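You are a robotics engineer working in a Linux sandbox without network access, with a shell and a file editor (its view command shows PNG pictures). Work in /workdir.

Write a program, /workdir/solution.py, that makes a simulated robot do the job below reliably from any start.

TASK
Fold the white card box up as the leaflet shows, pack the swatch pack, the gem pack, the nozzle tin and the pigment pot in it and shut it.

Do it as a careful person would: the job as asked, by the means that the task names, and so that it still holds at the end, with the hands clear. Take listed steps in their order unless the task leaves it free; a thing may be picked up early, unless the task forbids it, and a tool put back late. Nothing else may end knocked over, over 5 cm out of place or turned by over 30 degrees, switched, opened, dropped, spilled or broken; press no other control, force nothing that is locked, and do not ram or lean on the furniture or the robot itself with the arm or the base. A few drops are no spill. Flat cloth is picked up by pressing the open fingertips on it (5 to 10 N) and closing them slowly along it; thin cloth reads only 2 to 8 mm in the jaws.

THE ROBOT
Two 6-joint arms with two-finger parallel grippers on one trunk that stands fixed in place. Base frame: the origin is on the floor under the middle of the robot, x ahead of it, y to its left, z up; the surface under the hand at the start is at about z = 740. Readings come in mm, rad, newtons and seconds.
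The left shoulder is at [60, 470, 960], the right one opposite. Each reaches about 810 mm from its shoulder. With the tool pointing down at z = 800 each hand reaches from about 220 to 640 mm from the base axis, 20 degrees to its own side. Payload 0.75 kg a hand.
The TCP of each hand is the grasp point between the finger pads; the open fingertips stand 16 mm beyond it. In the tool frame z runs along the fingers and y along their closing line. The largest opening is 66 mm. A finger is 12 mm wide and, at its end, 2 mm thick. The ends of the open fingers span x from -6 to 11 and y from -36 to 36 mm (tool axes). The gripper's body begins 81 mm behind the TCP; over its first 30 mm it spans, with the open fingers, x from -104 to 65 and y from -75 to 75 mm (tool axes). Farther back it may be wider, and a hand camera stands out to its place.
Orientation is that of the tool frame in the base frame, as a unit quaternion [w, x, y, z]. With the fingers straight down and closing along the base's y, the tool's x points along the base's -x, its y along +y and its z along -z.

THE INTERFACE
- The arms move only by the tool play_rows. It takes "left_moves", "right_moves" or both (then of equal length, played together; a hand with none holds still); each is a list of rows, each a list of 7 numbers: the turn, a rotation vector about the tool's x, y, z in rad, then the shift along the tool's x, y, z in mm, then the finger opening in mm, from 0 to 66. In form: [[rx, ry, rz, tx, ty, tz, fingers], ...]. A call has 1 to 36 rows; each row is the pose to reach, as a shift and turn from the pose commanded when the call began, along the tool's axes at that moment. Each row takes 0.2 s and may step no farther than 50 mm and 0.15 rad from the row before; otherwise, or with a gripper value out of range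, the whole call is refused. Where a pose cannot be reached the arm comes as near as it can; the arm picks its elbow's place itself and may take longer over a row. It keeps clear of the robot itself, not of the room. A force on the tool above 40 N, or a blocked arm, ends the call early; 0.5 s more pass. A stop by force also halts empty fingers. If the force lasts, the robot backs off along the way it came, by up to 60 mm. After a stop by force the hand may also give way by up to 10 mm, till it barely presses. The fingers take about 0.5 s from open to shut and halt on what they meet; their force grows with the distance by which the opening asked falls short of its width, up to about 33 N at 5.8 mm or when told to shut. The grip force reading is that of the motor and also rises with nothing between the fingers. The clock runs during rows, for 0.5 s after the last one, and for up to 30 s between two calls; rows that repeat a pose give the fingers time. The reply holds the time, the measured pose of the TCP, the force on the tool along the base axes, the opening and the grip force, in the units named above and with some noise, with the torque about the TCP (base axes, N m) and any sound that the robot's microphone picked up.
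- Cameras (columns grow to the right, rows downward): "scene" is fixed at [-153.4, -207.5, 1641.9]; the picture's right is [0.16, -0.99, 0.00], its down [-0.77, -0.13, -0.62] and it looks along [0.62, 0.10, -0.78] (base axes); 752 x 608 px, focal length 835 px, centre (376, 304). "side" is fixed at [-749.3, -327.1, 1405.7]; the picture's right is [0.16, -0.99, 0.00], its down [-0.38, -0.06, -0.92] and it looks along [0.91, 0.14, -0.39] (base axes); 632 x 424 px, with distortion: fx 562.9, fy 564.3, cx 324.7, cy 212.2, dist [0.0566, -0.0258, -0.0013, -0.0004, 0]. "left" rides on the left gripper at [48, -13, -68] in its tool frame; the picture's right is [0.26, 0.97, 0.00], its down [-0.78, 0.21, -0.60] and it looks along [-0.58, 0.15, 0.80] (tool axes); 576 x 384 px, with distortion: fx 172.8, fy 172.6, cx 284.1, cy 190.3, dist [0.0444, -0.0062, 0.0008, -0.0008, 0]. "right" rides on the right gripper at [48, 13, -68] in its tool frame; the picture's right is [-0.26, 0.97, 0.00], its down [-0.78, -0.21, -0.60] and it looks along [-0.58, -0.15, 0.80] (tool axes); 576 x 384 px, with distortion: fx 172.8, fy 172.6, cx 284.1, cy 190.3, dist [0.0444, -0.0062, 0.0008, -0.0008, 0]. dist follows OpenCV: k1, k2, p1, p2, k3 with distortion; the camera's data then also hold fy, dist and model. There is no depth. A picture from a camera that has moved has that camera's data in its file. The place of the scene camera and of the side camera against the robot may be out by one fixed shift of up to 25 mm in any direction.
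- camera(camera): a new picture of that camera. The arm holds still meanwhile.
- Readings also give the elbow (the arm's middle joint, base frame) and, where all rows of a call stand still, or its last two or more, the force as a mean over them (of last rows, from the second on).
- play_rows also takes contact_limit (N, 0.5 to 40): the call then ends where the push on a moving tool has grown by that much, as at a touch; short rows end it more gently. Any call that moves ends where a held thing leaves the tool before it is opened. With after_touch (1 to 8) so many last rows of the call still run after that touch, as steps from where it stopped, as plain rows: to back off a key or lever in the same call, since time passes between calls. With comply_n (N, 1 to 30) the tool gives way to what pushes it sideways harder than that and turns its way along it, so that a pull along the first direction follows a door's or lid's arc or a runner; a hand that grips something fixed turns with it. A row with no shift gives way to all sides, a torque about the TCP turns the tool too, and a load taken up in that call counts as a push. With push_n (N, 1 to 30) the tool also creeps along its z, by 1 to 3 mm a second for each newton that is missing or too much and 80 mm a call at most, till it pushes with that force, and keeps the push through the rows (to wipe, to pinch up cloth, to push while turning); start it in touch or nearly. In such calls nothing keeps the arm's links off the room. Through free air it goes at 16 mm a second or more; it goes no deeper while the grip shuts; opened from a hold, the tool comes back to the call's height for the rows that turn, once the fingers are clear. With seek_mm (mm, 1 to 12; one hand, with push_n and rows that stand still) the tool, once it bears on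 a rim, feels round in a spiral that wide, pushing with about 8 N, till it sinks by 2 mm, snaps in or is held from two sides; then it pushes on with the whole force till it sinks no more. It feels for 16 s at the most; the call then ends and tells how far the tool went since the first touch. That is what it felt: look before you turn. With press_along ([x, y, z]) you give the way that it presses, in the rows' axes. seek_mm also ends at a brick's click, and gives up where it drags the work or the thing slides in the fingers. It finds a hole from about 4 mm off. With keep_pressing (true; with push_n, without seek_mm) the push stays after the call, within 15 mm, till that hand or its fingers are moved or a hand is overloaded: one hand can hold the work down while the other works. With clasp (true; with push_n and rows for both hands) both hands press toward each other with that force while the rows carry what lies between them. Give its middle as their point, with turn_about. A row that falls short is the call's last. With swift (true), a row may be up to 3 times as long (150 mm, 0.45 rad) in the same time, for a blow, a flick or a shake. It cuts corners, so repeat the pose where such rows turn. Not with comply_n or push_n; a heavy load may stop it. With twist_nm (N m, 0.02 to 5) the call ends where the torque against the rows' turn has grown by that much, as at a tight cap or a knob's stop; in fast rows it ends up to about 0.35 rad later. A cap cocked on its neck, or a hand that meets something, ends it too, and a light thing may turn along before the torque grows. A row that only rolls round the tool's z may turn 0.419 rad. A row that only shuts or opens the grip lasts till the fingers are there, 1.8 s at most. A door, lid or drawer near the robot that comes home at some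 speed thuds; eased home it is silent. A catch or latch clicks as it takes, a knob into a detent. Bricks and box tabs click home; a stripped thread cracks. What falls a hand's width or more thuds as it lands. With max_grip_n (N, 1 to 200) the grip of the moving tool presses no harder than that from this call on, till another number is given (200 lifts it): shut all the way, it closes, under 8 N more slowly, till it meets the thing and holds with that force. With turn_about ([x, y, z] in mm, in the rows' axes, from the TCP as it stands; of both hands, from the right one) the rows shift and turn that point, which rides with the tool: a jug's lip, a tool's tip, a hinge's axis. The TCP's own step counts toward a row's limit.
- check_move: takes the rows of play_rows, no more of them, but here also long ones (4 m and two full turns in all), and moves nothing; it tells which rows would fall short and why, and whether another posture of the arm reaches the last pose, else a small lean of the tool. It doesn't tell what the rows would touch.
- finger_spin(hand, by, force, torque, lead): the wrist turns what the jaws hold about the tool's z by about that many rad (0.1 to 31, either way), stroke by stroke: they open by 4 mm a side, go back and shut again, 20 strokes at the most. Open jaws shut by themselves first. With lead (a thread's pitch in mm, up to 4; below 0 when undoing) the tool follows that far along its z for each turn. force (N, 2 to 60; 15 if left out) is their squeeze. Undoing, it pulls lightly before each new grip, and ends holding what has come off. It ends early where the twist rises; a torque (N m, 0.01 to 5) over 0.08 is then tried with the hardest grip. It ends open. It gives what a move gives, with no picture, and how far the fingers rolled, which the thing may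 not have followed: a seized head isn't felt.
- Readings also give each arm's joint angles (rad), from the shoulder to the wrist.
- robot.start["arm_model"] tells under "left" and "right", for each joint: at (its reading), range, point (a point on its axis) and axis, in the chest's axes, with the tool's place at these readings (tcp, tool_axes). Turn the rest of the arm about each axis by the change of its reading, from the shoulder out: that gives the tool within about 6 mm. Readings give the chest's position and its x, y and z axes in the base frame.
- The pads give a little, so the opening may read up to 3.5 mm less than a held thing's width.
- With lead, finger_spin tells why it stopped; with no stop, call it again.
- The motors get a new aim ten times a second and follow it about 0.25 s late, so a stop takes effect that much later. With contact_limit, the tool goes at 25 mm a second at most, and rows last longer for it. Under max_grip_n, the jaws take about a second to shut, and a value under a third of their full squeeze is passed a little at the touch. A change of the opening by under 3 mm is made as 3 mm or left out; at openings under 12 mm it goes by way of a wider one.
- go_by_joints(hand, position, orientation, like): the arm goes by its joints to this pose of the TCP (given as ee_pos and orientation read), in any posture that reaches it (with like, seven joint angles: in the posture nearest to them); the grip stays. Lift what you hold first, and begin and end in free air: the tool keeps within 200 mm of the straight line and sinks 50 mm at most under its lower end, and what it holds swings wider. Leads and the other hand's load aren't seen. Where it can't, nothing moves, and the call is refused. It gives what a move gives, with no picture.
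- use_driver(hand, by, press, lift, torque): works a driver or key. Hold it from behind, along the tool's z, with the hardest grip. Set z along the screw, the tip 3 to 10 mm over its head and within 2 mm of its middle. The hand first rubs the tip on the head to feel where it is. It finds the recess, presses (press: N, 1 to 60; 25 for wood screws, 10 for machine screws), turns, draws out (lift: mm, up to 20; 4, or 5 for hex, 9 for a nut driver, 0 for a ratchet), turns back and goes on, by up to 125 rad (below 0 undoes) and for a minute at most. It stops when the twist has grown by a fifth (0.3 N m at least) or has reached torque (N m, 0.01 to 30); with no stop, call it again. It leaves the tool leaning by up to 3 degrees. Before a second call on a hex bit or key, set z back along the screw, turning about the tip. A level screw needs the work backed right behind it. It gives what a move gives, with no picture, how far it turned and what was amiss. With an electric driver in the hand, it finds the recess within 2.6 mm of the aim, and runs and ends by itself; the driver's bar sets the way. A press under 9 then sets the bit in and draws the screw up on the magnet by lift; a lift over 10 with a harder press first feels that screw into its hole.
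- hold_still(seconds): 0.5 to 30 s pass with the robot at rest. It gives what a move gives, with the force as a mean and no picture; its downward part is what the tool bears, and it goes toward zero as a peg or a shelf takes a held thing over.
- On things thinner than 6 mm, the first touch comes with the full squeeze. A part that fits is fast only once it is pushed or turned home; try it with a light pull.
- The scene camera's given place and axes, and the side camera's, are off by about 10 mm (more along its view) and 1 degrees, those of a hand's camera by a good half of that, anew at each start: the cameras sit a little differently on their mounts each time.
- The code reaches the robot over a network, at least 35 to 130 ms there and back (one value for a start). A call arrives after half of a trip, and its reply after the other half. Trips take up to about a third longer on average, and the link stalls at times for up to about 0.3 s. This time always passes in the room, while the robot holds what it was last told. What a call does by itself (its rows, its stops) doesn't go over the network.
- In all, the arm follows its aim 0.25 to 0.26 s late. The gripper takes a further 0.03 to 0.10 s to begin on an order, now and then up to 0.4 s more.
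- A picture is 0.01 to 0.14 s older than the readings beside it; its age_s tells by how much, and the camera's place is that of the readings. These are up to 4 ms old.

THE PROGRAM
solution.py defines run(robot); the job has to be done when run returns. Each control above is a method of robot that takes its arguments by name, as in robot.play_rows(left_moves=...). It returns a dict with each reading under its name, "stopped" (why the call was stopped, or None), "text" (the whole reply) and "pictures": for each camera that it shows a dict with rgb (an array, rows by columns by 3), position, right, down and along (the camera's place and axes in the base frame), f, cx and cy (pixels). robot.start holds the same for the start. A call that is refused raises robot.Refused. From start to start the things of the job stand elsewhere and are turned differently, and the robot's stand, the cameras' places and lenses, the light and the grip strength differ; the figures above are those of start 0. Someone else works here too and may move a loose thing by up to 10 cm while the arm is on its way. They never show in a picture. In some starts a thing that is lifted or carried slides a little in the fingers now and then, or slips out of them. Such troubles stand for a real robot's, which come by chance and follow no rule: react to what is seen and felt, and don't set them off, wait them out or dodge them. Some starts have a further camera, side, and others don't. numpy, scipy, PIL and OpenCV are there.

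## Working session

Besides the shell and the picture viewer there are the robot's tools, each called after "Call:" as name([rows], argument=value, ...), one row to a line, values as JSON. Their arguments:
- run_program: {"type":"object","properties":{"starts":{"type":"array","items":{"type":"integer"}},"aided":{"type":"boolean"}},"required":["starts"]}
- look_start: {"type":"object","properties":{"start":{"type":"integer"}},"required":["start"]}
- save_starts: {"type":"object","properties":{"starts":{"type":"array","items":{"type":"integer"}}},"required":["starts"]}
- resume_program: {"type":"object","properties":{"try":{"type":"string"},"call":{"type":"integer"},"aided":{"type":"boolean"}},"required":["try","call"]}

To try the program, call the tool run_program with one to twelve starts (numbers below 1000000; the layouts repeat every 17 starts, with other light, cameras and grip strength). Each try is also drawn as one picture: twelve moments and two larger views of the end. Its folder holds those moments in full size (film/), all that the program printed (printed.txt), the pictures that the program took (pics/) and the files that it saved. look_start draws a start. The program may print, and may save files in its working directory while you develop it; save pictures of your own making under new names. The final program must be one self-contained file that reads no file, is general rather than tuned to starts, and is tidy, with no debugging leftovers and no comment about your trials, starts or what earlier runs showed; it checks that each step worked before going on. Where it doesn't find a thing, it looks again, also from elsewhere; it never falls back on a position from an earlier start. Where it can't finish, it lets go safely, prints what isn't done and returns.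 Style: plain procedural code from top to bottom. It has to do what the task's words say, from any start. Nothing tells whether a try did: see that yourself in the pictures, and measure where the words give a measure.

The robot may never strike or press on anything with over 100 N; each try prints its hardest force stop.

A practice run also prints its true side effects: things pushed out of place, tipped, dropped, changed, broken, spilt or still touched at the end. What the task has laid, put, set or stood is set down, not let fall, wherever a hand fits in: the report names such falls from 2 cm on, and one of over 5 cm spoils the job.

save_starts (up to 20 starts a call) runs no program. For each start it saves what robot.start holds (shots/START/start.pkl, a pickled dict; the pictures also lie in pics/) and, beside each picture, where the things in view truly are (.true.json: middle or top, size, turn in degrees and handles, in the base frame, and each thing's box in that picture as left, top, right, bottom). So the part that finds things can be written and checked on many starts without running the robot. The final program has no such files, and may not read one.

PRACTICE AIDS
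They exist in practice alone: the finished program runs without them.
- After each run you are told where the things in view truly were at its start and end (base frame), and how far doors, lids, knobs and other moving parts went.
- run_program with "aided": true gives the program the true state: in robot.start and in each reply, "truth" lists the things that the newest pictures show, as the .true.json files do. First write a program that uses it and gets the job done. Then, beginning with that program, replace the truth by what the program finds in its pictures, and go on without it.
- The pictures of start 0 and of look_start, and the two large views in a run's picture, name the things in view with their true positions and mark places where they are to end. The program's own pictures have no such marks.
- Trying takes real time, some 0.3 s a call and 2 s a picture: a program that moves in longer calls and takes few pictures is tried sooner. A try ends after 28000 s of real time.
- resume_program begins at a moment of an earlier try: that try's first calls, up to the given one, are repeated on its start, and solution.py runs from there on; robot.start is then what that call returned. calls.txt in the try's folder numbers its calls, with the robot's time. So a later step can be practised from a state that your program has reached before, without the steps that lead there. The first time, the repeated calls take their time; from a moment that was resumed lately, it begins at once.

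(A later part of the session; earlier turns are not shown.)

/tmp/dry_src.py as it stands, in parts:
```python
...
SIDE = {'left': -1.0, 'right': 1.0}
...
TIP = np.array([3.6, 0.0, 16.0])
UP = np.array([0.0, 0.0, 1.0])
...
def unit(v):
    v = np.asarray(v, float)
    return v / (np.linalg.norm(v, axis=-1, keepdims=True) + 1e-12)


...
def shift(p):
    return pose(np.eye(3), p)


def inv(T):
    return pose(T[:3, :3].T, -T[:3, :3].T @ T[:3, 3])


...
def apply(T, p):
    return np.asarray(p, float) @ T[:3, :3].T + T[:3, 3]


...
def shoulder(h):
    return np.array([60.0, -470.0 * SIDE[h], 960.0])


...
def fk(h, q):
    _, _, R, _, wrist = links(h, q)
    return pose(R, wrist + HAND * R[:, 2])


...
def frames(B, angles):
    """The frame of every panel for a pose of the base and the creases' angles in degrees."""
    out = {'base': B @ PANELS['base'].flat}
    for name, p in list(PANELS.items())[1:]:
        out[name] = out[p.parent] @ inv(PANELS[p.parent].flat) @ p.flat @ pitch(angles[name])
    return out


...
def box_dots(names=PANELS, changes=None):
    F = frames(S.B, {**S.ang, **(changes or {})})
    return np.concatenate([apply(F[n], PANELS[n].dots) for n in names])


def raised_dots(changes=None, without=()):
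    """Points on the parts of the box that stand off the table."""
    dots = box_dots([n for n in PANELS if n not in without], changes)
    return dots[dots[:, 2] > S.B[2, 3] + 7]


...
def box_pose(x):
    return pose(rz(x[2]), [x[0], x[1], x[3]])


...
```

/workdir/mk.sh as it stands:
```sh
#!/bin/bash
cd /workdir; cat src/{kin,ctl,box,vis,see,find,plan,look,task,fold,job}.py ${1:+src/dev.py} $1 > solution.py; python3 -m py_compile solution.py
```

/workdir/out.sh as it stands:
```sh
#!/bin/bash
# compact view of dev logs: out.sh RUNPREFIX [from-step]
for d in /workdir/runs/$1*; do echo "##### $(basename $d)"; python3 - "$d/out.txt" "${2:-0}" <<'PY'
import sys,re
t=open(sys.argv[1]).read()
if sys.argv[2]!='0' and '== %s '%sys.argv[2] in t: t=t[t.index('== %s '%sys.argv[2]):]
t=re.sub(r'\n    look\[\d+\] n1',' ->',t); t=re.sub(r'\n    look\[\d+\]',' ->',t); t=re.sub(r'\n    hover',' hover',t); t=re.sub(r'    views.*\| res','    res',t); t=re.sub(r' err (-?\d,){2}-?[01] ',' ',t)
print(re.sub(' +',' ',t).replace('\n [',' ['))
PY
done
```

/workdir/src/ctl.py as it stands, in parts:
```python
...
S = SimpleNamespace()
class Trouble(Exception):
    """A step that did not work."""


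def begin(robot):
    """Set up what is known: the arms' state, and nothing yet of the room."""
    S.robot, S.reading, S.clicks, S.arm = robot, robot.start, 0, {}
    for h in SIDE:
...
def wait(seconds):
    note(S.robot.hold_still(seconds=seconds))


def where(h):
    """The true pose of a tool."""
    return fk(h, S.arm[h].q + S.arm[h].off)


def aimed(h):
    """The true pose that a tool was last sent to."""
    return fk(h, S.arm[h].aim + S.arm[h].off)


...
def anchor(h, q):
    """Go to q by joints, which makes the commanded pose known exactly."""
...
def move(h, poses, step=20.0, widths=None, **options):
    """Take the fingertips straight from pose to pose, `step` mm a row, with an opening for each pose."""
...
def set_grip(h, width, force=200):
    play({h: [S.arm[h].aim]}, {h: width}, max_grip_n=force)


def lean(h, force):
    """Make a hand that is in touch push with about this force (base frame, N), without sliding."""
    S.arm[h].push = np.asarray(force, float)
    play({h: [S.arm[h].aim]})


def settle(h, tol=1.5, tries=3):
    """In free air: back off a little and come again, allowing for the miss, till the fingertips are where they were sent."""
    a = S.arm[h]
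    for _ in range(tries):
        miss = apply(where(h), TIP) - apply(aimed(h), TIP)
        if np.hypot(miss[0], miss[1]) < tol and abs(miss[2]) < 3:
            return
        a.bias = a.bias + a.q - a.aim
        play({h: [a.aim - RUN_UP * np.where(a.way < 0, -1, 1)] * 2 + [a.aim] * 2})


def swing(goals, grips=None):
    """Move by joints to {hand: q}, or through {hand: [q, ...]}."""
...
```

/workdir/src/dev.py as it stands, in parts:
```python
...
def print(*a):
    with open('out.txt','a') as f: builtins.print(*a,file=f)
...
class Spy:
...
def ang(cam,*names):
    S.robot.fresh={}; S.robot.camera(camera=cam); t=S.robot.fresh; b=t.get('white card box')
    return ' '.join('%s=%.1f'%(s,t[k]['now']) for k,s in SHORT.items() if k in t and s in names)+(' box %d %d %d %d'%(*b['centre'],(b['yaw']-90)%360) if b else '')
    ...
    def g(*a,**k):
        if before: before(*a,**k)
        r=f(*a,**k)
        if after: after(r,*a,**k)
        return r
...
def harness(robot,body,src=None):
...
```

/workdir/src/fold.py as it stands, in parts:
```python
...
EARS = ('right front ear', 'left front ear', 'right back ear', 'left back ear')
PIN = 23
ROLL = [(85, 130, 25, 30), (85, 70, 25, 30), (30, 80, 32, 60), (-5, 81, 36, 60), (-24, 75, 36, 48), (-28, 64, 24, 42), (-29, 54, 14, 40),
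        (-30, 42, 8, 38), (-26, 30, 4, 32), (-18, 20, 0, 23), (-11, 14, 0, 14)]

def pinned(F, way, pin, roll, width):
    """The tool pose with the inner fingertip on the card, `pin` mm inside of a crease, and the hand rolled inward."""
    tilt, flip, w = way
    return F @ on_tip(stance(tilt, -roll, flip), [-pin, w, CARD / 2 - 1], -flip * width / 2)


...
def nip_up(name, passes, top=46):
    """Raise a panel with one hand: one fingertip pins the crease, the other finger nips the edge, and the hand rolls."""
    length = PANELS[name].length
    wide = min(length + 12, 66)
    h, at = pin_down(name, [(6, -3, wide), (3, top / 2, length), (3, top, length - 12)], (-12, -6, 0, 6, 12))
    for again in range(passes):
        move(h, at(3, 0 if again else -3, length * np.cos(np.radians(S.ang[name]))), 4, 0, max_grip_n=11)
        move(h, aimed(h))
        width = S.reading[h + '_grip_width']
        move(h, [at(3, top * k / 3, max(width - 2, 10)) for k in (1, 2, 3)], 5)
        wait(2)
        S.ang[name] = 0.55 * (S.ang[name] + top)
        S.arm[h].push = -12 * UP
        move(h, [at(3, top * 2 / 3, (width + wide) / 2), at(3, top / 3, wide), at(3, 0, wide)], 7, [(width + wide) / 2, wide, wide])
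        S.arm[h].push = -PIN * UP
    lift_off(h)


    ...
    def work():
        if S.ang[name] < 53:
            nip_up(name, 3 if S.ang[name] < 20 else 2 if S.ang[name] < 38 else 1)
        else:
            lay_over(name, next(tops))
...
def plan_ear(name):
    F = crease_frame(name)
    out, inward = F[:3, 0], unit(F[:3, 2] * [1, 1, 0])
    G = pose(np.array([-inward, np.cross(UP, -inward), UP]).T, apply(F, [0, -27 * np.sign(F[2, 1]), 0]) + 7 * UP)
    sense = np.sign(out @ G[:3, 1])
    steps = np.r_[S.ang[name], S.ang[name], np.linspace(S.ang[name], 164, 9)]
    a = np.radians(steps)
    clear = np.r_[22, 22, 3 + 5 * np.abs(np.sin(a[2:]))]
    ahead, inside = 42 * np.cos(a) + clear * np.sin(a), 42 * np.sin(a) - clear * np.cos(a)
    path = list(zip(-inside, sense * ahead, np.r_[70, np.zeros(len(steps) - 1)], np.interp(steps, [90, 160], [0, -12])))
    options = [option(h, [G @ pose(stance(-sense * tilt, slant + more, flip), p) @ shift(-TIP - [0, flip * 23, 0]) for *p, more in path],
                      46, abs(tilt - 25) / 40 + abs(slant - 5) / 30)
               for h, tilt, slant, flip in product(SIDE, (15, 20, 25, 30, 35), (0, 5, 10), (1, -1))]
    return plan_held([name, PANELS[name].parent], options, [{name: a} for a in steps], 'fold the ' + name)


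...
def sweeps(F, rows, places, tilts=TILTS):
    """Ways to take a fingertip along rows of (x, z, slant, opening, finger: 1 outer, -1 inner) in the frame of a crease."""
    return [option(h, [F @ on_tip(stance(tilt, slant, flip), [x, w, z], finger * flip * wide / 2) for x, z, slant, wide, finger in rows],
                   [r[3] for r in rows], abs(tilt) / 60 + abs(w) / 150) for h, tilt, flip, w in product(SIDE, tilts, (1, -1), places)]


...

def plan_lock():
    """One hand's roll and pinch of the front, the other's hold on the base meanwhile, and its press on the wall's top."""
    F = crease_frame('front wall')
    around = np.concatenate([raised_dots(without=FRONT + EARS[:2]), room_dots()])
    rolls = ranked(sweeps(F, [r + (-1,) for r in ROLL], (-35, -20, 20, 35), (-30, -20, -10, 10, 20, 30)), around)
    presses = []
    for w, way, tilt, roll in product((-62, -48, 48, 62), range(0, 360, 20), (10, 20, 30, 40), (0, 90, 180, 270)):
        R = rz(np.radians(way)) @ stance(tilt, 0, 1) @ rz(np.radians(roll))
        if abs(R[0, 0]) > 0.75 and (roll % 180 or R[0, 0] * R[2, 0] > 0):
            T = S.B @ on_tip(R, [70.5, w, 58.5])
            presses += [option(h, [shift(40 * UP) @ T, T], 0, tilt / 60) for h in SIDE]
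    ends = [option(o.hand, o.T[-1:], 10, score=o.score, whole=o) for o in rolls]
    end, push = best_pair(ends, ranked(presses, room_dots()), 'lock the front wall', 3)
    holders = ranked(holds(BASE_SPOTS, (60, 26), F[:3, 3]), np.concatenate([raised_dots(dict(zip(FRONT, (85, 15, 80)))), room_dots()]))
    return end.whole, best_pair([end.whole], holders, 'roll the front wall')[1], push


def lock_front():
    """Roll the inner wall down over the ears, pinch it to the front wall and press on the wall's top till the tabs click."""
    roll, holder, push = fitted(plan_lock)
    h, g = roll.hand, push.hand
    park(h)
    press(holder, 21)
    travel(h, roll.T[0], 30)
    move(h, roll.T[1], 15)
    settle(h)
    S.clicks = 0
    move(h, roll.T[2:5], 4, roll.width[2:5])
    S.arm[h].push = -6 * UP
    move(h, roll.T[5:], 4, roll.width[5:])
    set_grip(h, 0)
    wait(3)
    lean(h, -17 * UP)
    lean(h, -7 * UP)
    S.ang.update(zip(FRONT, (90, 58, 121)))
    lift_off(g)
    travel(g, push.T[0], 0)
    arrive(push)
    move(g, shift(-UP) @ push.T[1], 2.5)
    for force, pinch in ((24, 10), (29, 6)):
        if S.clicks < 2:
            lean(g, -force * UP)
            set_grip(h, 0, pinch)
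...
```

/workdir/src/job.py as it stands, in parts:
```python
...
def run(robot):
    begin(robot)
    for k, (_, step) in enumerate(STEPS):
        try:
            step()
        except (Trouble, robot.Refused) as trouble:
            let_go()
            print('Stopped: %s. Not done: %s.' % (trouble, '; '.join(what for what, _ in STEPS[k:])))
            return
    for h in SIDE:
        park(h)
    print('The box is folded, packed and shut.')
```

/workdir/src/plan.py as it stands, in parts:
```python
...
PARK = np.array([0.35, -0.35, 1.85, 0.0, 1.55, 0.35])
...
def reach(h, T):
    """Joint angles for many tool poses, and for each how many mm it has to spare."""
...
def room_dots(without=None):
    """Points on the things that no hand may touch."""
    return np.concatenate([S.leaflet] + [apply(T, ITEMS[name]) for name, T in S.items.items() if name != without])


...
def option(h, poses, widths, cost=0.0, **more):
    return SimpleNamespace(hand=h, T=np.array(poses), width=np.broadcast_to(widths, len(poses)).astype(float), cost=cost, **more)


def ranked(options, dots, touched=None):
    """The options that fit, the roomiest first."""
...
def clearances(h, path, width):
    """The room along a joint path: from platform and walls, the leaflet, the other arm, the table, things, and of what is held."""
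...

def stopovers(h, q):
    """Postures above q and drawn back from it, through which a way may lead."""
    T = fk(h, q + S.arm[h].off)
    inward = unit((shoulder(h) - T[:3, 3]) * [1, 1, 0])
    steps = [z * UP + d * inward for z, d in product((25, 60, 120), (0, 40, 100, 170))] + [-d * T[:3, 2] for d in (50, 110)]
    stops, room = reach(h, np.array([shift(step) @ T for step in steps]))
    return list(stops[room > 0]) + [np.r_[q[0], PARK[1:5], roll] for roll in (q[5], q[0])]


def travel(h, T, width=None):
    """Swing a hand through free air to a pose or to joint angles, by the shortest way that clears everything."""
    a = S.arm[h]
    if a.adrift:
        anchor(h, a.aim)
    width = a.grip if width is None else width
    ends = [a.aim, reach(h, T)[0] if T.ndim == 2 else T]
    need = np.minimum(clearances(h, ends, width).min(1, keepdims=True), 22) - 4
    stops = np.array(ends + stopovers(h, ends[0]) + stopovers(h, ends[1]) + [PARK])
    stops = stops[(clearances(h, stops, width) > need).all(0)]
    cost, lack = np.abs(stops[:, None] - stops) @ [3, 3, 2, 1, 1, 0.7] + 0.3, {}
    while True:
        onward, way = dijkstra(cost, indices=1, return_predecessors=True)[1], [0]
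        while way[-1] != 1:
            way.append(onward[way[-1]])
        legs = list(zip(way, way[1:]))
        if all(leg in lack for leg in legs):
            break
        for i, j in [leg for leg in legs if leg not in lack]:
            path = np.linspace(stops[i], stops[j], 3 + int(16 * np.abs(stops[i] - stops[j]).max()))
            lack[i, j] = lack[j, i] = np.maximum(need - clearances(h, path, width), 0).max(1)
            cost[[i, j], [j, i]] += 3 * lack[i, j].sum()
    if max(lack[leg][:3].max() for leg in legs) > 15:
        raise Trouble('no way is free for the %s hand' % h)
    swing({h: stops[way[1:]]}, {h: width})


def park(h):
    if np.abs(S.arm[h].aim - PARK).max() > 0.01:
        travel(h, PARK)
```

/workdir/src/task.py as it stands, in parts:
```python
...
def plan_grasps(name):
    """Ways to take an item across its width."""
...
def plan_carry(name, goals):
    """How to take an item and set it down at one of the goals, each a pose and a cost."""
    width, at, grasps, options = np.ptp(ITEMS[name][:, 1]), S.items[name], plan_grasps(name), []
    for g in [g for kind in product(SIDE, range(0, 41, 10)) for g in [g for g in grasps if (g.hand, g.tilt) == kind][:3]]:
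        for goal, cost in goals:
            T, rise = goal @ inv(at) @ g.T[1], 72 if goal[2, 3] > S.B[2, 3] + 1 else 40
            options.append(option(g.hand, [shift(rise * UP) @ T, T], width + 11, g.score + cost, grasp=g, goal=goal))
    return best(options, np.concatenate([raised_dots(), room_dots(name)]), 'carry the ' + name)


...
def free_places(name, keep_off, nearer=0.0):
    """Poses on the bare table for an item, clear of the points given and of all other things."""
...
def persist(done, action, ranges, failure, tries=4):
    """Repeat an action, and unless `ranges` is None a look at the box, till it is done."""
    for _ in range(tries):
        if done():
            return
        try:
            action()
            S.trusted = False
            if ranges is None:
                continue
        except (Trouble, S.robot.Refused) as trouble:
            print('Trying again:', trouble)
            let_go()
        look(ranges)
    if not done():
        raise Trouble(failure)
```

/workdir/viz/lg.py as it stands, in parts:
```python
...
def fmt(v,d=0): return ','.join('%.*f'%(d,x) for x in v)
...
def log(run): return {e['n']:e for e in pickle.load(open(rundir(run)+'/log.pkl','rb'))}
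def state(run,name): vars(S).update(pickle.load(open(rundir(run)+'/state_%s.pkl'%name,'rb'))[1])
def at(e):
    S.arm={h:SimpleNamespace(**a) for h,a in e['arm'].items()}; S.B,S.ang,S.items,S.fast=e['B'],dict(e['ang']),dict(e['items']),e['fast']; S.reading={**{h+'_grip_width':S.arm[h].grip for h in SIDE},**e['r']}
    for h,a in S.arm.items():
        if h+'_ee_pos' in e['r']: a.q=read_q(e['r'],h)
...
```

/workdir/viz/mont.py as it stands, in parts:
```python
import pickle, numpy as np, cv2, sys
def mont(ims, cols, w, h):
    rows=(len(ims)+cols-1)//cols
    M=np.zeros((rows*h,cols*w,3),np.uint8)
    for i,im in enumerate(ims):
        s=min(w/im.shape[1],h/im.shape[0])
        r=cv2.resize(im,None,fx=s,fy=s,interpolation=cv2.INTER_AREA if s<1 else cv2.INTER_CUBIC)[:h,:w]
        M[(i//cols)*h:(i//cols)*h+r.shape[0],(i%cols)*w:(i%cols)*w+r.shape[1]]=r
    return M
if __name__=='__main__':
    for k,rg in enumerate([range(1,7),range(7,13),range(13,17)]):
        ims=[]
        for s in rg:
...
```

```bash
cd /workdir && cat $(ls -d runs/* | tail -1)/out.txt
```

```text
from ('054_start8', 376) step 5
    393 9 S+=81.5 S-=81.7 F+=99.2 F-=101.4 fw=91.6 top=11.2 in=89.7 l 59,-34,53 miss -6.5,-3.6,13.1 F 3,6,12 w38 f2
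    395 10 S+=81.9 S-=82.5 F+=98.2 F-=100.3 fw=91.4 top=9.2 in=94.7 l 58,-34,53 miss -8.8,-3.7,21.5 F 4,8,16 w34 f4
    397 11 S+=82.6 S-=83.6 F+=96.3 F-=98.1 fw=91.1 top=6.4 in=102.6 l 59,-34,51 miss -11.5,-3.7,28.9 F 6,9,20 w32 f9
    399 12 S+=84.7 S-=84.9 F+=89.6 F-=89.6 fw=89.7 top=19.6 in=119.5 l 62,-33,36 miss -10.3,-2.7,19.2 F -12,-7,12 w27 f9
    402 pinch S+=87.0 S-=87.1 F+=89.9 F-=89.9 fw=90.5 top=44.0 in=124.0 l 69,-33,34 miss -3.9,-2.9,17.5 F -0,2,9 w12 f23
    404 lean17 S+=87.2 S-=87.3 F+=90.0 F-=89.9 fw=90.5 top=50.7 in=123.2 l 70,-33,33 miss -2.9,-3.2,16.6 F 8,12,23 w10 f18
    406 wait S+=87.6 S-=87.7 F+=90.0 F-=90.0 fw=90.5 top=59.3 in=120.1 l 70,-33,31 miss -2.1,-3.1,15.0 F 7,12,23 w8 f24
    408 lean7 S+=87.7 S-=87.7 F+=90.0 F-=90.0 fw=90.5 top=59.5 in=120.0 l 70,-33,31 miss -2.1,-3.1,15.0 F 9,13,8 w8 f24
== over call 415 t 848
    416  r 69,62,59 miss -1.2,-0.4,1.5 F -2,1,4 w0 f19
    418 press S+=88.0 S-=88.0 F+=90.0 F-=90.0 fw=90.5 top=60.1 in=119.4 l 70,-35,31 miss -2.5,-5.2,15.1 F 1,4,7 w8 f24
   ## 420 heard click, click
    421 eased S+=88.9 S-=88.9 F+=89.8 F-=89.8 fw=90.3 top=81.3 in=99.1 l 70,-35,29 miss -2.8,-4.9,12.6 F -5,-5,8 w9 f10
    421  r 68,61,56 miss -2.0,-0.6,-1.5 F 1,-1,26 w0 f19
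    423 press S+=88.9 S-=88.9 F+=89.8 F-=89.8 fw=90.3 top=82.4 in=98.1 l 70,-35,29 miss -2.9,-5.0,12.5 F -5,-4,5 w9 f10
    426 eased S+=89.2 S-=89.2 F+=89.9 F-=89.9 fw=90.3 top=89.4 in=91.1 l 69,-35,28 miss -3.2,-4.7,11.6 F -5,-4,7 w9 f6
    426  r 68,62,55 miss -2.3,-0.4,-2.5 F -1,-0,31 w0 f20
    433 off S+=89.2 S-=89.2 F+=89.6 F-=89.6 fw=89.5 top=87.9 in=91.3 l 75,-34,87 miss 2.4,-4.2,1.1 F -1,1,-3 w30 f0
```

```bash
cd /workdir; python3 viz/lg.py 054_start18 156 176 | cut -c1-200; python3 viz/lg.py 054_start18 340 352 | cut -c1-200; ./out.sh 054_start18 2 | cut -c1-1500 | head -12
```

```text
156 wait<mark<steps<harnes |l 336,161,327 miss 0.8,2.6,-2.2 F -0,-1,0 w29.5/30 f0 |r -83,-2,192 miss 1.3,0.3,1.1 F -4,3,-1 w30.0/30 f0 
157 swing<travel<park<pin_ |r -407,11,327 miss 1.0,-1.1,-2.1 F 2,-3,2 w30.0/30 f0 
158 swing<travel<press<pin |l 55,114,75 miss 0.7,0.6,2.9 F 4,3,1 w65.7/66 f0 |r -408,12,327 miss -0.1,-0.2,-2.6 F 2,-2,1 w30.0/30 f0 
159 camera left
160 move<arrive<press<pin_ |l 55,114,11 miss 0.2,0.5,0.8 F -1,-1,2 w65.7/66 f0 
161 move<press<pin_down<ni |l 55,115,2 miss 0.8,1.3,0.9 F 1,1,2 w65.7/66 f0 
162 lean<press<pin_down<ni |l 55,114,1 miss 0.7,1.2,0.5 F 2,1,22 w65.5/66 f0 
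163 move<nip_up<work |l 55,110,1 miss 1.1,-0.0,0.3 F 1,2,18 w56.3/0 f10 
164 move<nip_up<work 
165 move<nip_up<work |l 56,103,22 miss 0.0,1.2,-0.1 F 2,8,19 w49.8/0 f10 
166 wait<nip_up<work<persi 
167 move<nip_up<work |l 55,118,3 miss 0.3,1.3,1.0 F -0,0,14 w64.5/66 f0 
168 move<nip_up<work |l 55,110,3 miss 0.6,2.6,0.3 F 3,5,20 w47.9/0 f6 
169 move<nip_up<work 
170 move<nip_up<work |l 55,101,20 miss -0.5,2.2,1.7 F 5,9,21 w46.3/0 f9 
171 wait<nip_up<work<persi 
172 move<nip_up<work |l 54,117,3 miss -0.6,0.3,0.7 F -3,-3,10 w65.8/66 f0 
173 move<nip_up<work |l 55,110,3 miss 0.2,5.9,0.9 F -2,-0,7 w49.8/0 f0 |r -409,14,327 miss -1.5,1.7,-2.3 F -0,-1,-2 w30.0/30 f0 
174 set_grip<let_go<persis |l 54,109,4 miss -0.3,-0.9,1.0 F 1,2,-0 w59.9/60 f0 
175 move<lift_off<let_go<p |l 49,104,20 miss -5.2,-6.5,10.5 F -2,-3,-3 w59.9/60 f0 
176 move<lift_off<let_go<p |l 54,109,112 miss -0.9,-1.4,7.3 F -1,1,-3 w59.9/60 f0 
340 swing<travel<press<hol |l 31,20,76 miss -0.1,-0.5,1.2 F -1,-1,2 w60.1/60 f0 |r -407,1,330 miss -0.6,-2.3,0.8 F 2,-1,-1 w46.1/46 f0 
341 camera left
342 move<arrive<press<hold |l 32,19,14 miss 1.2,-0.9,1.7 F -1,-1,3 w60.1/60 f0 
343 settle<arrive<press<ho |l 30,20,12 miss -0.2,-0.0,-0.8 F -2,-1,1 w60.1/60 f0 
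344 move<press<hold_for<fo |l 31,19,5 miss 0.1,-1.0,1.3 F 3,3,4 w60.1/60 f0 
345 lean<press<hold_for<fo |l 31,19,4 miss -0.1,-1.2,0.7 F 1,3,19 w60.1/60 f0 
346 swing<travel<hold_for< |r -115,-85,83 miss -0.2,1.0,0.9 F -4,4,1 w46.1/46 f0 
347 move<arrive<hold_for<f |r -114,-105,33 miss 1.2,-19.4,18.0 F -3,-7,10 w47.5/46 f5 
348 settle<arrive<hold_for |l 31,21,4 miss 0.2,1.3,0.6 F 4,5,20 w59.6/60 f0 |r -125,-95,8 miss -9.9,-9.2,-7.8 F -6,-11,9 w47.5/46 f5 
349 settle<arrive<hold_for |r -124,-89,12 miss -9.1,-2.8,-3.1 F -15,-10,5 w47.9/46 f6 
350 settle<arrive<hold_for |l 31,22,4 miss 0.8,1.8,0.9 F 2,4,5 w59.8/60 f0 |r -113,-80,16 miss 2.7,5.7,0.7 F 1,-0,-2 w46.1/46 f0 
351 set_grip<let_go<persis |l 31,21,6 miss -0.7,-1.0,1.1 F 1,2,-0 w65.9/66 f0 |r -113,-81,16 miss -0.4,-0.5,0.2 F 0,-2,-1 w46.1/46 f0 
352 move<lift_off<let_go<p |l 28,15,22 miss -3.0,-6.5,12.1 F -3,-3,-4 w65.9/66 f0 
##### 054_start18
== 2 call 156 t 353 [156] nip_up S+ 3
 ## 173 stopped in row 4 (left hand): the force on the tool passed its limit at 40 N (the readings
Trying again: stopped in row 4 (left hand): the force on the tool passed its limit at 40 N (the readings are from after the stop); the commanded pose is now the measured one -> 404,16,79 S+=33/33 [179] nip_up S+ 2 -> 403,12,79 S+=73/74 [198] lay_over S+ 148 -> 408,15,79 S+=79/80 [215] lay_over S+ 153 -> 414,15,79 S+=82/82 [229] nip_up S- 3 -> 411,15,79 S-=60/60 [255] lay_over S- 148 -> 407,16,78 S-=77/77 [269] lay_over S- 153 -> 401,17,79 S-=82/82
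== 3 call 283 t 589 [283] fold_ear F+ -> 399,17,79 S+=75/74 F+=89/90 [302] fold_ear F- -> 401,18,79 S-=70/69 F-=91/92 [321] fold_ear B+ -> 401,16,79 S+=75/75 B+=88/87 [339] fold_ear B-
 ## 350 stopped in row 4 (left hand): the force on the tool passed its limit at 40 N (the readings
Trying again: stopped in row 4 (left hand): the force on the tool passed its limit at 40 N (the readings are from after the stop); the commanded pose is now the measured one -> 394,20,70 S-=46/40 B-=-1/1 [361] fold_ear B- -> n2 394,20,70 S-=43/29 B-=-4/-2 [381] fold_ear B- -> n3 395,20,71 S-=43/29 B-=-3/-2 [405] fold_ear B- -> n2 396,19,70 S-=42/29 B-=-4/-2
FAIL Trouble('the left back ear does not stay in') persist:1453 < fold_ears:1802 < steps:1926 < harness:1936
== fail call 428 t 918
```

```bash
cd /workdir && ./out.sh 054_start29 | cut -c1-700 | head -8; cat viz/dry.py; python3 viz/top.py 12 4 0 14 >/dev/null 2>&1; cat viz/top.py | head -30
```

```text
##### 054_start29
 [2] overview 
 res 0.1,0.6,0.8,0.9 z740.4
 res 0.7,0.9,0.6,1.1,0.8,0.6,0.9,1.2,0.9 z740.2
 items swa 8,-4:1 gem 9,-1:0 noz 6,-4 pig 10,-5 | leaflet 457,-429,740 walls 3
== 1 call 32 t 91 [32] slide_leg  [32] carry_item swatch pack hover r ['9,-4:0'] to 308,-826,740
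Trying again: no way is free for the right hand -> 293,-305,27  [49] carry_item swatch pack hover r ['9,-5:0'] to 308,-826,740
Trying again: no way is free for the right hand -> 292,-306,27  [66] carry_item swatch pack hover r ['9,-4:0'] to 308,-826,740
# offline dry run with an ideal robot: checks planning only.  usage: dry.py [-v] layouts...
import sys,pickle,time,traceback,os,copy
os.environ['OMP_NUM_THREADS']=os.environ['OPENBLAS_NUM_THREADS']='1'
src=''.join(open('/workdir/src/%s.py'%n).read() for n in 'kin ctl box vis see find plan look task fold job'.split())
open('/tmp/dry_src.py','w').write(src); exec(compile(src,'/tmp/dry_src.py','exec'))
np.set_printoptions(precision=1,suppress=True,linewidth=200)
W=pickle.load(open('/workdir/viz/world.pkl','rb')); V='-v' in sys.argv
def fmt(v,d=0): return ','.join('%.*f'%(d,x) for x in v)
def pl(x): return fmt(x[:3]*[1,1,57.3])
OUT=[]
def say(s):
    OUT.append(s)
    if V: print(' ',s,flush=True)
class Refused(Exception): pass
class Fake:
    Refused=Refused
    def __init__(s,start): s.start=start; s.t=0; s.n=0; s.force=200
    def rep(s,**k):
        s.n+=1; s.t+=k.get('seconds',0); r={'stopped':None,'clock':s.t}
        for h,a in S.arm.items():
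            q=np.delete(k['like'],2) if k.get('hand')==h else a.aim
            w=a.grip; tip=apply(fk(h,q),TIP)
            for name,T in S.items.items():
                if w==0 and (S.held==name or np.linalg.norm(tip-T[:3,3])<14) and s.force==ITEM_GRIP: w=np.ptp(ITEMS[name][:,1])-1
            if w==0 and s.force==11: w=40
            r[h+'_joint angles']=np.insert(q,2,0); r[h+'_ee_pos']=fk(h,q)[:3,3]; r[h+'_grip_width']=w; r[h+'_wrist_force']=np.zeros(3); r[h+'_finger_force']=0
        if k.get('max_grip_n')==10: r['heard']='click, click'
        return r
    def play_rows(s,**k):
        s.force=k.get('max_grip_n',s.force); s.t+=.7+.2*max(len(v) for n,v in k.items() if 'moves' in n); return s.rep(**k)
    def __getattr__(s,k): return s.rep
def take(cam): S.robot.t+=2; return dict(cam=cam)
def fit_mount(*a): return None
def see_flat(*a): return SimpleNamespace(hand=a[0]['cam'],q=S.arm[a[0]['cam']].q,place=0)
def keep_views(fits): S.views+=fits; return np.zeros(len(S.views))
def check_box(h): pass
def find_item(name,pics): return [S.items[name]]
def note_items(*a): pass
def see_box(pics,B,angles,ranges): return SimpleNamespace(B=B,angles=dict(angles),share=1,sd=np.zeros(3),agree=dict.fromkeys(PANELS,99),count=dict.fromkeys(PANELS,99))
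def survey(aside):
    w=copy.deepcopy(W[L]); S.pics=overview(aside); S.B,S.table,S.walls,S.leaflet,S.lens=w['B'],w['table'],w['walls'],w['leaflet'],w['lens']
    S.mounts={}; S.views=[]; S.places=[place_of(S.B)]; sight_in(3); S.items=w['items']
def wrap(name,text):
    f=globals()[name]
    def g(*a,**k):
        t=time.process_time()
        r=f(*a,**k); say(text(*a)+('[%.0fs]'%(time.process_time()-t) if time.process_time()-t>8 else '')); return r
    globals()[name]=g
ab=lambda n:''.join(w[0] for w in n.split())
wrap('slide_leg',lambda g:'slide>'+pl(place_of(S.B)))
wrap('carry_item',lambda n,g:'%s>%s'%(n[:3],'box' if S.items[n][2,3]>741 else fmt(S.items[n][:2,3])))
wrap('draw_item',lambda n:'draw %s>%s'%(n[:3],fmt(S.items[n][:2,3])))
if V:
    for n in ('nip_up','lay_over','fold_ear'): wrap(n,lambda p,*a,n=n:n+' '+p)
    for n in ('raise_front','lock_front','raise_lid','shut_lid'): wrap(n,lambda n=n:n)
_swing=swing
def swing(goals,grips=None):
    l=sys._getframe(1).f_locals
    if 'stops' in l:
        h=l['h']; st=l['stops'][l['way']]; c=np.concatenate([clearances(h,np.linspace(p,q,20),l['width']) for p,q in zip(st,st[1:])],1)
        lack=(l['need']-c).max(); 
        if lack>3 or c.min()<0 or len(l['lack'])>600: say('!travel(%s,%.0f,%s,n%d)'%(sys._getframe(2).f_code.co_name,lack,fmt(c.min(1)),len(l['lack'])/2))
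    _swing(goals,grips)
_print=print
for L in [int(a) for a in sys.argv[1:] if a[0]!='-']:
    OUT.clear(); t0=time.time(); begin(Fake(pickle.load(open('/workdir/shots/2/start.pkl','rb'))))
    try:
        for what,step in STEPS:
            say('|'+step.__name__[:9]); step()
    except Exception as e:
        say('FAIL '+(str(e) if isinstance(e,Trouble) else repr(e)[:150]+' '+' < '.join('%s:%d'%(f.name,f.lineno) for f in traceback.extract_tb(e.__traceback__)[::-1] if 'dry_src' in f.filename)))
    print('L%d %s cpu %.0f sim %.0f calls %d:'%(L,pl(place_of(W[L]['B'])),time.time()-t0,S.robot.t,S.robot.n),'' if V else ' '.join(OUT),flush=True)
import sys,pickle,json,glob
exec(open('/workdir/solution.py').read()); sys.path.insert(0,'/workdir/viz')
from mont import mont
def truths(n):
    T={}
    for f in glob.glob('/workdir/shots/%d/pics/*.true.json'%n):
        for v in json.load(open(f)).values():
            if isinstance(v,list):
                for t in v: T[t['name']]=t
    return T
X0,X1,Y0,Y1,K=0,950,-750,650,0.4
def px(p): p=np.asarray(p,float); return np.stack([(Y1-p[...,1])*K,(X1-p[...,0])*K],-1).round().astype(np.int32)
def top(n):
    st=pickle.load(open('/workdir/shots/%d/start.pkl'%n,'rb'))
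    xs,ys=np.meshgrid(np.arange(X1,X0,-1/K),np.arange(Y1,Y0,-1/K),indexing='ij'); P=np.stack([xs,ys,740+0*xs],-1)
    out=np.zeros(P.shape,np.uint8)
    for c in ('side','scene'):
        if c in st['pictures']:
            p=st['pictures'][c]; uv=project(p,given_pose(p),P).astype(np.float32); im=cv2.remap(p['rgb'][...,::-1],uv[...,0],uv[...,1],1)
            m=(im.max(2)>90)|(out.max(2)==0); out[m]=im[m]
    T=truths(n)
    for k,t in T.items():
        if k.startswith('white card box'):
            if k=='white card box':
                B=box_pose([*t['centre'][:2],np.radians(t['yaw']-90),740])
                for nme,F in frames(B,{k:0 for k in PANELS}).items(): cv2.polylines(out,[px(apply(F,PANELS[nme].rim))],True,(255,0,0),1)
        else:
            a,b=t['size'][:2]; R=rz(np.radians(t.get('yaw',0))); cv2.polylines(out,[px(np.array([[a,b,0],[a,-b,0],[-a,-b,0],[-a,b,0]])/2@R.T+t['centre'])],True,(0,0,255),1)
    for x in (200,400,600): cv2.line(out,px([x,20]),px([x,-20]),(0,255,0))
    cv2.line(out,px([0,0]),px([900,0]),(0,255,0)); cv2.putText(out,str(n),(5,20),0,.7,(0,255,255),2)
```

```bash
cd /workdir && cat > /tmp/t1.py <<'E'
exec(open('/workdir/viz/lg.py').read().split("if __name__")[0])
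state('054_start29','1'); L=log('054_start29')
for n in range(33,48): print(n,L[n]['by'][-3:],end=' ')
n=[k for k in range(33,49) if 'lift_off' in L[k]['by']][1]
at(L[n]); S.held='swatch pack'; S.in_hand=inv(where('right'))@S.items[S.held]
print('\nitems',{k:fmt(T[:3,3]) for k,T in S.items.items()},'leaflet',S.leaflet.min(0),S.leaflet.max(0),S.walls)
o=plan_carry('swatch pack',free_places('swatch pack',box_dots()))
h='right'; a=S.arm[h]
for goal in ([308,-826],):
    opts=plan_carry('swatch pack',[g for g in free_places('swatch pack',box_dots()) if np.linalg.norm(g[0][:2,3]-goal)<60] or [(box_pose([*goal,a_,740]),0) for a_ in np.arange(0,6.2,.4)])
    ends=[a.aim,reach(h,opts.T[0])[0]]; print(np.round(ends,2))
    need=np.minimum(clearances(h,ends,40).min(1,keepdims=True),22)-4; print(need.T)
    for f in np.linspace(0,1,12):
        q=np.r_[ends[0][0]*(1-f)+ends[1][0]*f,PARK[1:5],0.3]; print(np.round(q[0],2),fmt(fk(h,q)[:3,3]),fmt(clearances(h,[q],40)[:,0]))
E
python3 /tmp/t1.py; python3 viz/top.py 12 4 0 14; tail -5 viz/top.py
```

```text
33 ['travel', 'swing', 'play'] 34 ['g', 'hover_over', 'take'] 35 ['travel', 'swing', 'play'] 36 ['arrive', 'move', 'play'] 37 ['carry_item', 'move', 'play'] 38 ['carry_item', 'set_grip', 'play'] 39 ['lift_off', 'move', 'play'] 40 ['lift_off', 'move', 'play'] 41 ['lift_off', 'move', 'play'] 42 ['lift_off', 'move', 'play'] 43 ['travel', 'swing', 'play'] 44 ['put_back', 'move', 'play'] 45 ['let_go', 'set_grip', 'play'] 46 ['lift_off', 'move', 'play'] 47 ['lift_off', 'move', 'play'] 
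items {'swatch pack': '368,-73,740', 'gem pack': '530,-200,740', 'nozzle tin': '483,32,740', 'pigment pot': '434,95,740'} leaflet [ 266.5 -707.7  740.2] [ 745.  -318.8 1008.6] [[   0.7    0.7    0.  -625.4]
 [  -0.7   -0.7    0.  -521. ]
 [   0.7   -0.7    0.  -922.4]]
[[ 0.9  0.7  1.4  0.   1.1  1.1]
 [-0.9  0.5  1.7  0.   0.9 -1.6]]
[[18. 18. 18. 18. 18. 18.]]
0.91 227,-257,1085 109,145,371,319,272,347
0.74 260,-288,1085 109,145,472,319,259,329
0.57 288,-324,1085 109,145,526,319,214,287
0.4 309,-364,1085 109,145,568,319,181,245
0.23 324,-408,1085 109,136,610,319,161,205
0.06 330,-453,1085 109,128,651,319,153,167
-0.11 329,-499,1085 109,111,677,319,136,132
-0.28 321,-544,1085 109,87,615,319,112,103
-0.44 305,-586,1085 109,86,595,319,111,80
-0.61 282,-626,1085 109,81,650,319,106,68
-0.78 252,-661,1085 109,64,762,319,89,78
-0.95 217,-691,1085 109,105,781,319,130,119
    for x in (200,400,600): cv2.line(out,px([x,20]),px([x,-20]),(0,255,0))
    cv2.line(out,px([0,0]),px([900,0]),(0,255,0)); cv2.putText(out,str(n),(5,20),0,.7,(0,255,255),2)
    return out
if __name__=='__main__':
    cv2.imwrite('/workdir/viz/a.png',mont([top(int(n)) for n in sys.argv[1:]],4 if len(sys.argv)>7 else 3,*((448,304) if len(sys.argv)>7 else (560,380))))
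```

View /workdir/viz/a.png

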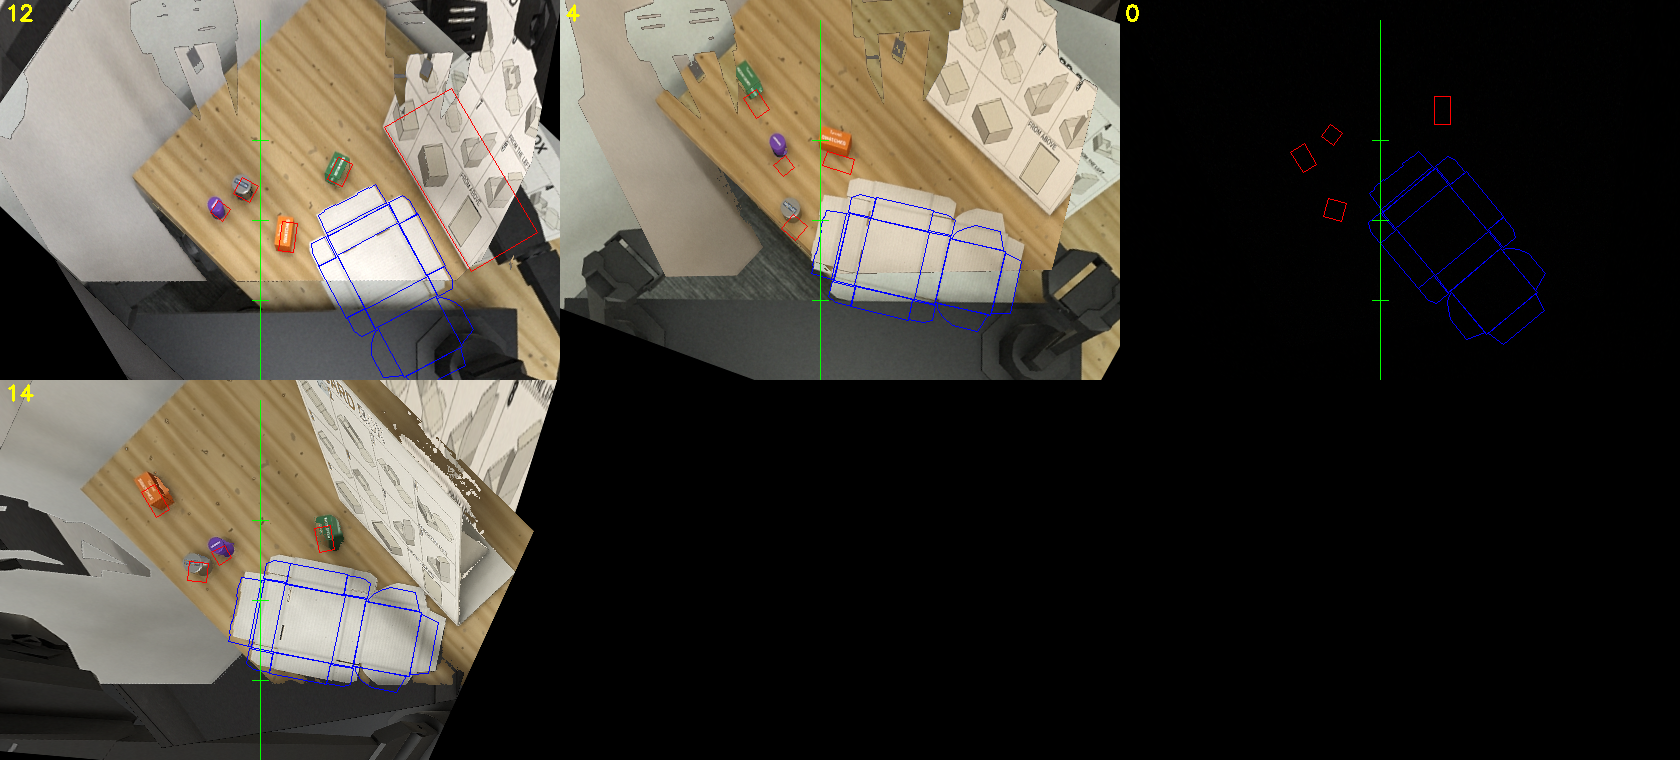

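```bash
cd /workdir && python3 - <<'E'
import re
def sub(f,a,b,n=1):
    s=open(f).read(); assert s.count(a)>=1,(f,a); open(f,'w').write(s.replace(a,b,n))
s=open('src/plan.py').read()
old=s[s.index('def travel'):s.index('def park')]
new='''def route(h, ends, width):
    """The shortest way by joints between two postures that clears everything, and the room of each kind that it lacks."""
    need = np.minimum(clearances(h, ends, width).min(1, keepdims=True), 22) - 4
    stops = np.array(ends + stopovers(h, ends[0]) + stopovers(h, ends[1]) + [PARK])
    stops = stops[(clearances(h, stops, width) > need).all(0)]
    cost, lack = np.abs(stops[:, None] - stops) @ [3, 3, 2, 1, 1, 0.7] + 0.3, {}
    while True:
        onward, way = dijkstra(cost, indices=1, return_predecessors=True)[1], [0]
        while way[-1] != 1:
            way.append(onward[way[-1]])
        legs = list(zip(way, way[1:]))
        if all(leg in lack for leg in legs):
            return stops[way[1:]], np.max([lack[leg] for leg in legs], 0)
        for i, j in [leg for leg in legs if leg not in lack]:
            path = np.linspace(stops[i], stops[j], 3 + int(16 * np.abs(stops[i] - stops[j]).max()))
            lack[i, j] = lack[j, i] = np.maximum(need - clearances(h, path, width), 0).max(1)
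            cost[[i, j], [j, i]] += 3 * lack[i, j].sum()


def approachable(o):
    """Whether a hand gets from its parking place to the first pose of an option, past the platform, the walls and the leaflet."""
    return route(o.hand, [PARK, reach(o.hand, o.T[0])[0]], o.width[0])[1][:2].max() < 4


def travel(h, T, width=None):
    """Swing a hand through free air to a pose or to joint angles."""
    a = S.arm[h]
    if a.adrift:
        anchor(h, a.aim)
    width = a.grip if width is None else width
    stops, lack = route(h, [a.aim, reach(h, T)[0] if T.ndim == 2 else T], width)
    if lack[:3].max() > 15:
        raise Trouble('no way is free for the %s hand' % h)
    swing({h: stops}, {h: width})


'''
open('src/plan.py','w').write(s.replace(old,new))
E
cat >> /tmp/t1.py <<'E'
import time
S.held=None
name='swatch pack'; goals=[(box_pose([308,-826,np.arctan2(-826+470,308-60)+a_,740]),0) for a_ in np.radians([0,90,180,270])]
width, at_, grasps, options = 38, S.items[name], plan_grasps(name), []
for g in [g for kind in product(SIDE, range(0, 41, 10)) for g in [g for g in grasps if (g.hand, g.tilt) == kind][:3]]:
    for goal, cost in goals:
        T = goal @ inv(at_) @ g.T[1]
        options.append(option(g.hand, [shift(40 * UP) @ T, T], width + 11, g.score + cost, grasp=g, goal=goal))
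for o in ranked(options,np.concatenate([raised_dots(), room_dots(name)]))[:8]:
    t=time.time(); q=reach(h,o.T[0])[0]; r=route(h,[PARK,q],49); print(round(o.score,2),o.grasp.tilt,o.margins,np.round(q,2),clearances(h,[q],49).T,r[1],len(r[0]),'%.1fs'%(time.time()-t))
E
python3 /tmp/t1.py | tail -8
```

```text
0.26 0 [92.6 67.3 40.8 45.1] [-0.9  0.5  1.7  0.   0.9 -1.6] [[ 50.8  24.1 877.5  36.8  49.1]] [ 0. 16.  0.  0.  0.] 3 0.2s
0.29 0 [92.6 67.3 40.8 45.1] [-0.9  0.5  1.7  0.   0.9 -1.6] [[ 50.8  24.1 877.5  36.8  49.1]] [ 0. 16.  0.  0.  0.] 3 0.2s
0.43 10 [96.3 55.9 42.9 44.3] [-1.   0.5  1.7  0.2  0.9 -1.8] [[ 52.9  23.3 877.5  35.1  48.3]] [ 0. 15.  0.  0.  0.] 2 0.1s
0.44 10 [96.3 55.9 42.9 44.3] [-1.   0.5  1.7  0.2  0.9 -1.8] [[ 52.9  23.3 877.5  35.1  48.3]] [ 0. 15.  0.  0.  0.] 2 0.1s
0.53 10 [96.5 69.2 24.8 33.1] [-0.9  0.5  1.7 -0.2  0.9 -1.3] [[ 47.7  17.7 877.5  34.7  42.7]] [ 0.  17.4  0.   0.   0. ] 2 0.3s
0.53 0 [92.6 67.3 40.8 45.1] [-0.9  0.5  1.7  0.   0.9 -1.6] [[ 50.8  24.1 877.5  36.8  49.1]] [ 0. 16.  0.  0.  0.] 3 0.2s
0.66 10 [96.3 55.9 14.6 39. ] [-0.9  0.5  1.7 -0.2  0.9  1.8] [[ 40.3  20.1 877.5  35.1  45.1]] [0. 9. 0. 0. 0.] 3 0.3s
0.66 20 [106.9  42.9  31.9  36.1] [-1.1  0.6  1.7  0.4  1.  -2. ] [[ 41.9  15.1 877.5  33.1  40.1]] [0. 0. 0. 0. 0.] 3 0.2s
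```

```bash
cd /workdir && cat > viz/ed.py <<'E'
def sub(f,a,b,n=1):
    f='/workdir/src/%s.py'%f; s=open(f).read(); assert s.count(a)>=1,(f,a); open(f,'w').write(s.replace(a,b,n))
def fun(f,name,new):
    import re
    f='/workdir/src/%s.py'%f; s=open(f).read(); m=re.search(r'^def %s\(.*?(?=^\S|\Z)'%name,s,re.S|re.M); assert m,name
    open(f,'w').write(s[:m.start()]+(new.strip('\n')+'\n'+'\n\n'*(m.end()<len(s)) if new else '')+s[m.end():])
E
python3 - <<'E'
exec(open('/workdir/viz/ed.py').read())
fun('plan','stopovers','''
def stopovers(h, q):
    """Postures above q, beside it and drawn back from it, through which a way may lead."""
    T = fk(h, q + S.arm[h].off)
    inward = unit((shoulder(h) - T[:3, 3]) * [1, 1, 0])
    steps = [z * UP + d * inward for z, d in product((25, 60, 120), (0, 40, 100, 170))] + [-d * T[:3, 2] for d in (50, 110)]
    steps += [z * UP + d * np.cross(UP, inward) for z, d in product((50, 150), (-70, 70))]
    stops, room = reach(h, np.array([shift(step) @ T for step in steps]))
    return list(stops[room > 0]) + [np.r_[q[0] + aside, PARK[1:5], roll] for aside, roll in ((0, q[0]), (0, q[5]), (0.3, q[5]), (-0.3, q[5]))]
''')
fun('plan','best','''
def best(options, dots, what, check=bool):
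    found = next(filter(check, ranked(options, dots)[:25]), None)
    if not found:
        raise Trouble('no posture fits to ' + what)
    return found
''')
sub('task',"""room_dots(name)]), 'carry the ' + name)""","""room_dots(name)]), 'carry the ' + name, lambda o: approachable(o) and approachable(o.grasp))""")
sub('ctl','''    """A step that did not work."""
''','''    """A step that did not work."""


class Stuck(Exception):
    """A step that did not work however often it was tried."""
''')
sub('ctl','''            return
        a.bias = a.bias''','''            return
        if np.linalg.norm(miss) > 13:
            raise Trouble('something is in the way of the %s hand' % h)
        a.bias = a.bias''')
sub('task','''    if not done():
        raise Trouble(failure)''','''    if not done():
        raise Stuck(failure)''')
sub('task','tries=4','tries=5')
sub('job','except (Trouble, robot.Refused)','except (Stuck, Trouble, robot.Refused)')
sub('job','80, 148','80, 155')
sub('fold','''        move(h, aimed(h))
        width''','''        lean(h, -PIN * UP)
        width''')
sub('fold','''        S.arm[h].push = -PIN * UP
    lift_off''','''    lift_off''')
sub('fold','PIN = 23','PIN = 22')
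sub('fold','clear = np.r_[22, 22,','clear = np.r_[40, 22,')
s=open('/workdir/src/fold.py').read(); i=s.index('ROLL = '); j=s.index('\n\n\ndef pinned')
open('/workdir/src/fold.py','w').write(s[:i]+'''ROLL = {21: (-16, 101, 36, 60), 45: (-30, 88, 36, 60), 68: (-35, 72, 32, 56), 88: (-33, 59, 24, 48), 100: (-28, 49, 14, 40),
        115: (-27, 40, 8, 37), 130: (-25, 30, 4, 32), 150: (-18, 20, 0, 23), 170: (-11, 14, 0, 14)}'''+s[j:])
sub('fold','''    rolls = ranked(sweeps(F, [r + (-1,) for r in ROLL], (-35''','''    rolls = ranked(sweeps(F, [r + (-1,) for r in roll_rows(F)], (-35''')
sub('fold','''def plan_lock():''','''def roll_rows(F):
    """The inner fingertip's way for the inner wall's bends in ROLL: it closes in on the crease, which keeps the front wall from toppling in."""
    now, bend = S.ang['front wall'], S.ang['wall top'] + S.ang['inner wall']
    spots = [apply(inv(F) @ frames(S.B, {**S.ang, 'front wall': a})['inner wall'], [42, 0, -gap])[[0, 2]]
             for a, gap in ((now, 24), (now, 4), ((2 * now + 88) / 3, 2), ((now + 2 * 88) / 3, 2))]
    lead = [(x, z, slant, wide) for (x, z), slant, wide in zip([spots[0] + [0, 55]] + spots, (25, 25, 25, 28, 32), (40, 40, 44, 52, 60))]
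    return lead + [row for a, row in ROLL.items() if a > min(bend - 10, 80)]


def plan_lock():''')
sub('fold','''    travel(h, roll.T[0], 30)
    move(h, roll.T[1], 15)
    settle(h)
    S.clicks = 0
    move(h, roll.T[2:5], 4, roll.width[2:5])
    S.arm[h].push = -6 * UP
    move(h, roll.T[5:], 4, roll.width[5:])
    set_grip(h, 0)
    wait(3)
    lean(h, -17 * UP)
    lean(h, -7 * UP)
''','''    travel(h, roll.T[0], roll.width[0])
    move(h, roll.T[1], 15)
    settle(h)
    S.clicks = 0
    for part, force in ((slice(2, -6), 0), (slice(-6, -4), 6), (slice(-4, None), 10)):
        S.arm[h].push = -force * UP
        move(h, roll.T[part], 4, roll.width[part])
    if apply(inv(S.B) @ where(h), TIP)[2] > 54:
        raise Trouble('the inner wall does not go down past the ears')
    set_grip(h, 0)
    wait(3)
    lean(h, -17 * UP)
    wait(2)
    lean(h, -7 * UP)
''')
E
cat > src/expB.py <<'E'
def run(robot): harness(robot,steps,('054_start8',376))
E
./mk.sh src/expB.py; python3 /tmp/t1.py | tail -8 | cut -c60-; nproc; for l in "8 12" "4 14" "0 2"; do python3 viz/dry.py $l & done; wait
```

```text
] [[ 50.8  24.1 877.5  36.8  49.1]] [ 0. 16.  0.  0.  0.] 3 0.3s
] [[ 50.8  24.1 877.5  36.8  49.1]] [ 0. 16.  0.  0.  0.] 3 0.3s
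8] [[ 52.9  23.3 877.5  35.1  48.3]] [ 0. 15.  0.  0.  0.] 2 0.2s
8] [[ 52.9  23.3 877.5  35.1  48.3]] [ 0. 15.  0.  0.  0.] 2 0.2s
3] [[ 47.7  17.7 877.5  34.7  42.7]] [0.  2.6 0.  0.  0. ] 3 0.6s
] [[ 50.8  24.1 877.5  36.8  49.1]] [ 0. 16.  0.  0.  0.] 3 0.3s
8] [[ 40.3  20.1 877.5  35.1  45.1]] [0. 9. 0. 0. 0.] 3 0.4s
 -2. ] [[ 41.9  15.1 877.5  33.1  40.1]] [0. 0. 0. 0. 0.] 3 0.2s
2
L4 304,-179,77 cpu 0 sim 0 calls 2: |find_ever FAIL KeyError("local variable ''way'' is not defined") travel:1032 < overview:1050 < find_everything:1797
L14 342,-120,79 cpu 0 sim 0 calls 2: |find_ever FAIL KeyError("local variable ''way'' is not defined") travel:1032 < overview:1050 < find_everything:1797
L8 451,-26,92 cpu 0 sim 0 calls 2: |find_ever FAIL KeyError("local variable ''way'' is not defined") travel:1032 < overview:1050 < find_everything:1797
L12 286,-304,28 cpu 0 sim 0 calls 2: |find_ever FAIL KeyError("local variable ''way'' is not defined") travel:1032 < overview:1050 < find_everything:1797
L0 376,-154,40 cpu 0 sim 0 calls 2: |find_ever FAIL KeyError("local variable ''way'' is not defined") travel:1032 < overview:1050 < find_everything:1797
L2 333,-16,96 cpu 0 sim 0 calls 2: |find_ever FAIL KeyError("local variable ''way'' is not defined") travel:1032 < overview:1050 < find_everything:1797
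```

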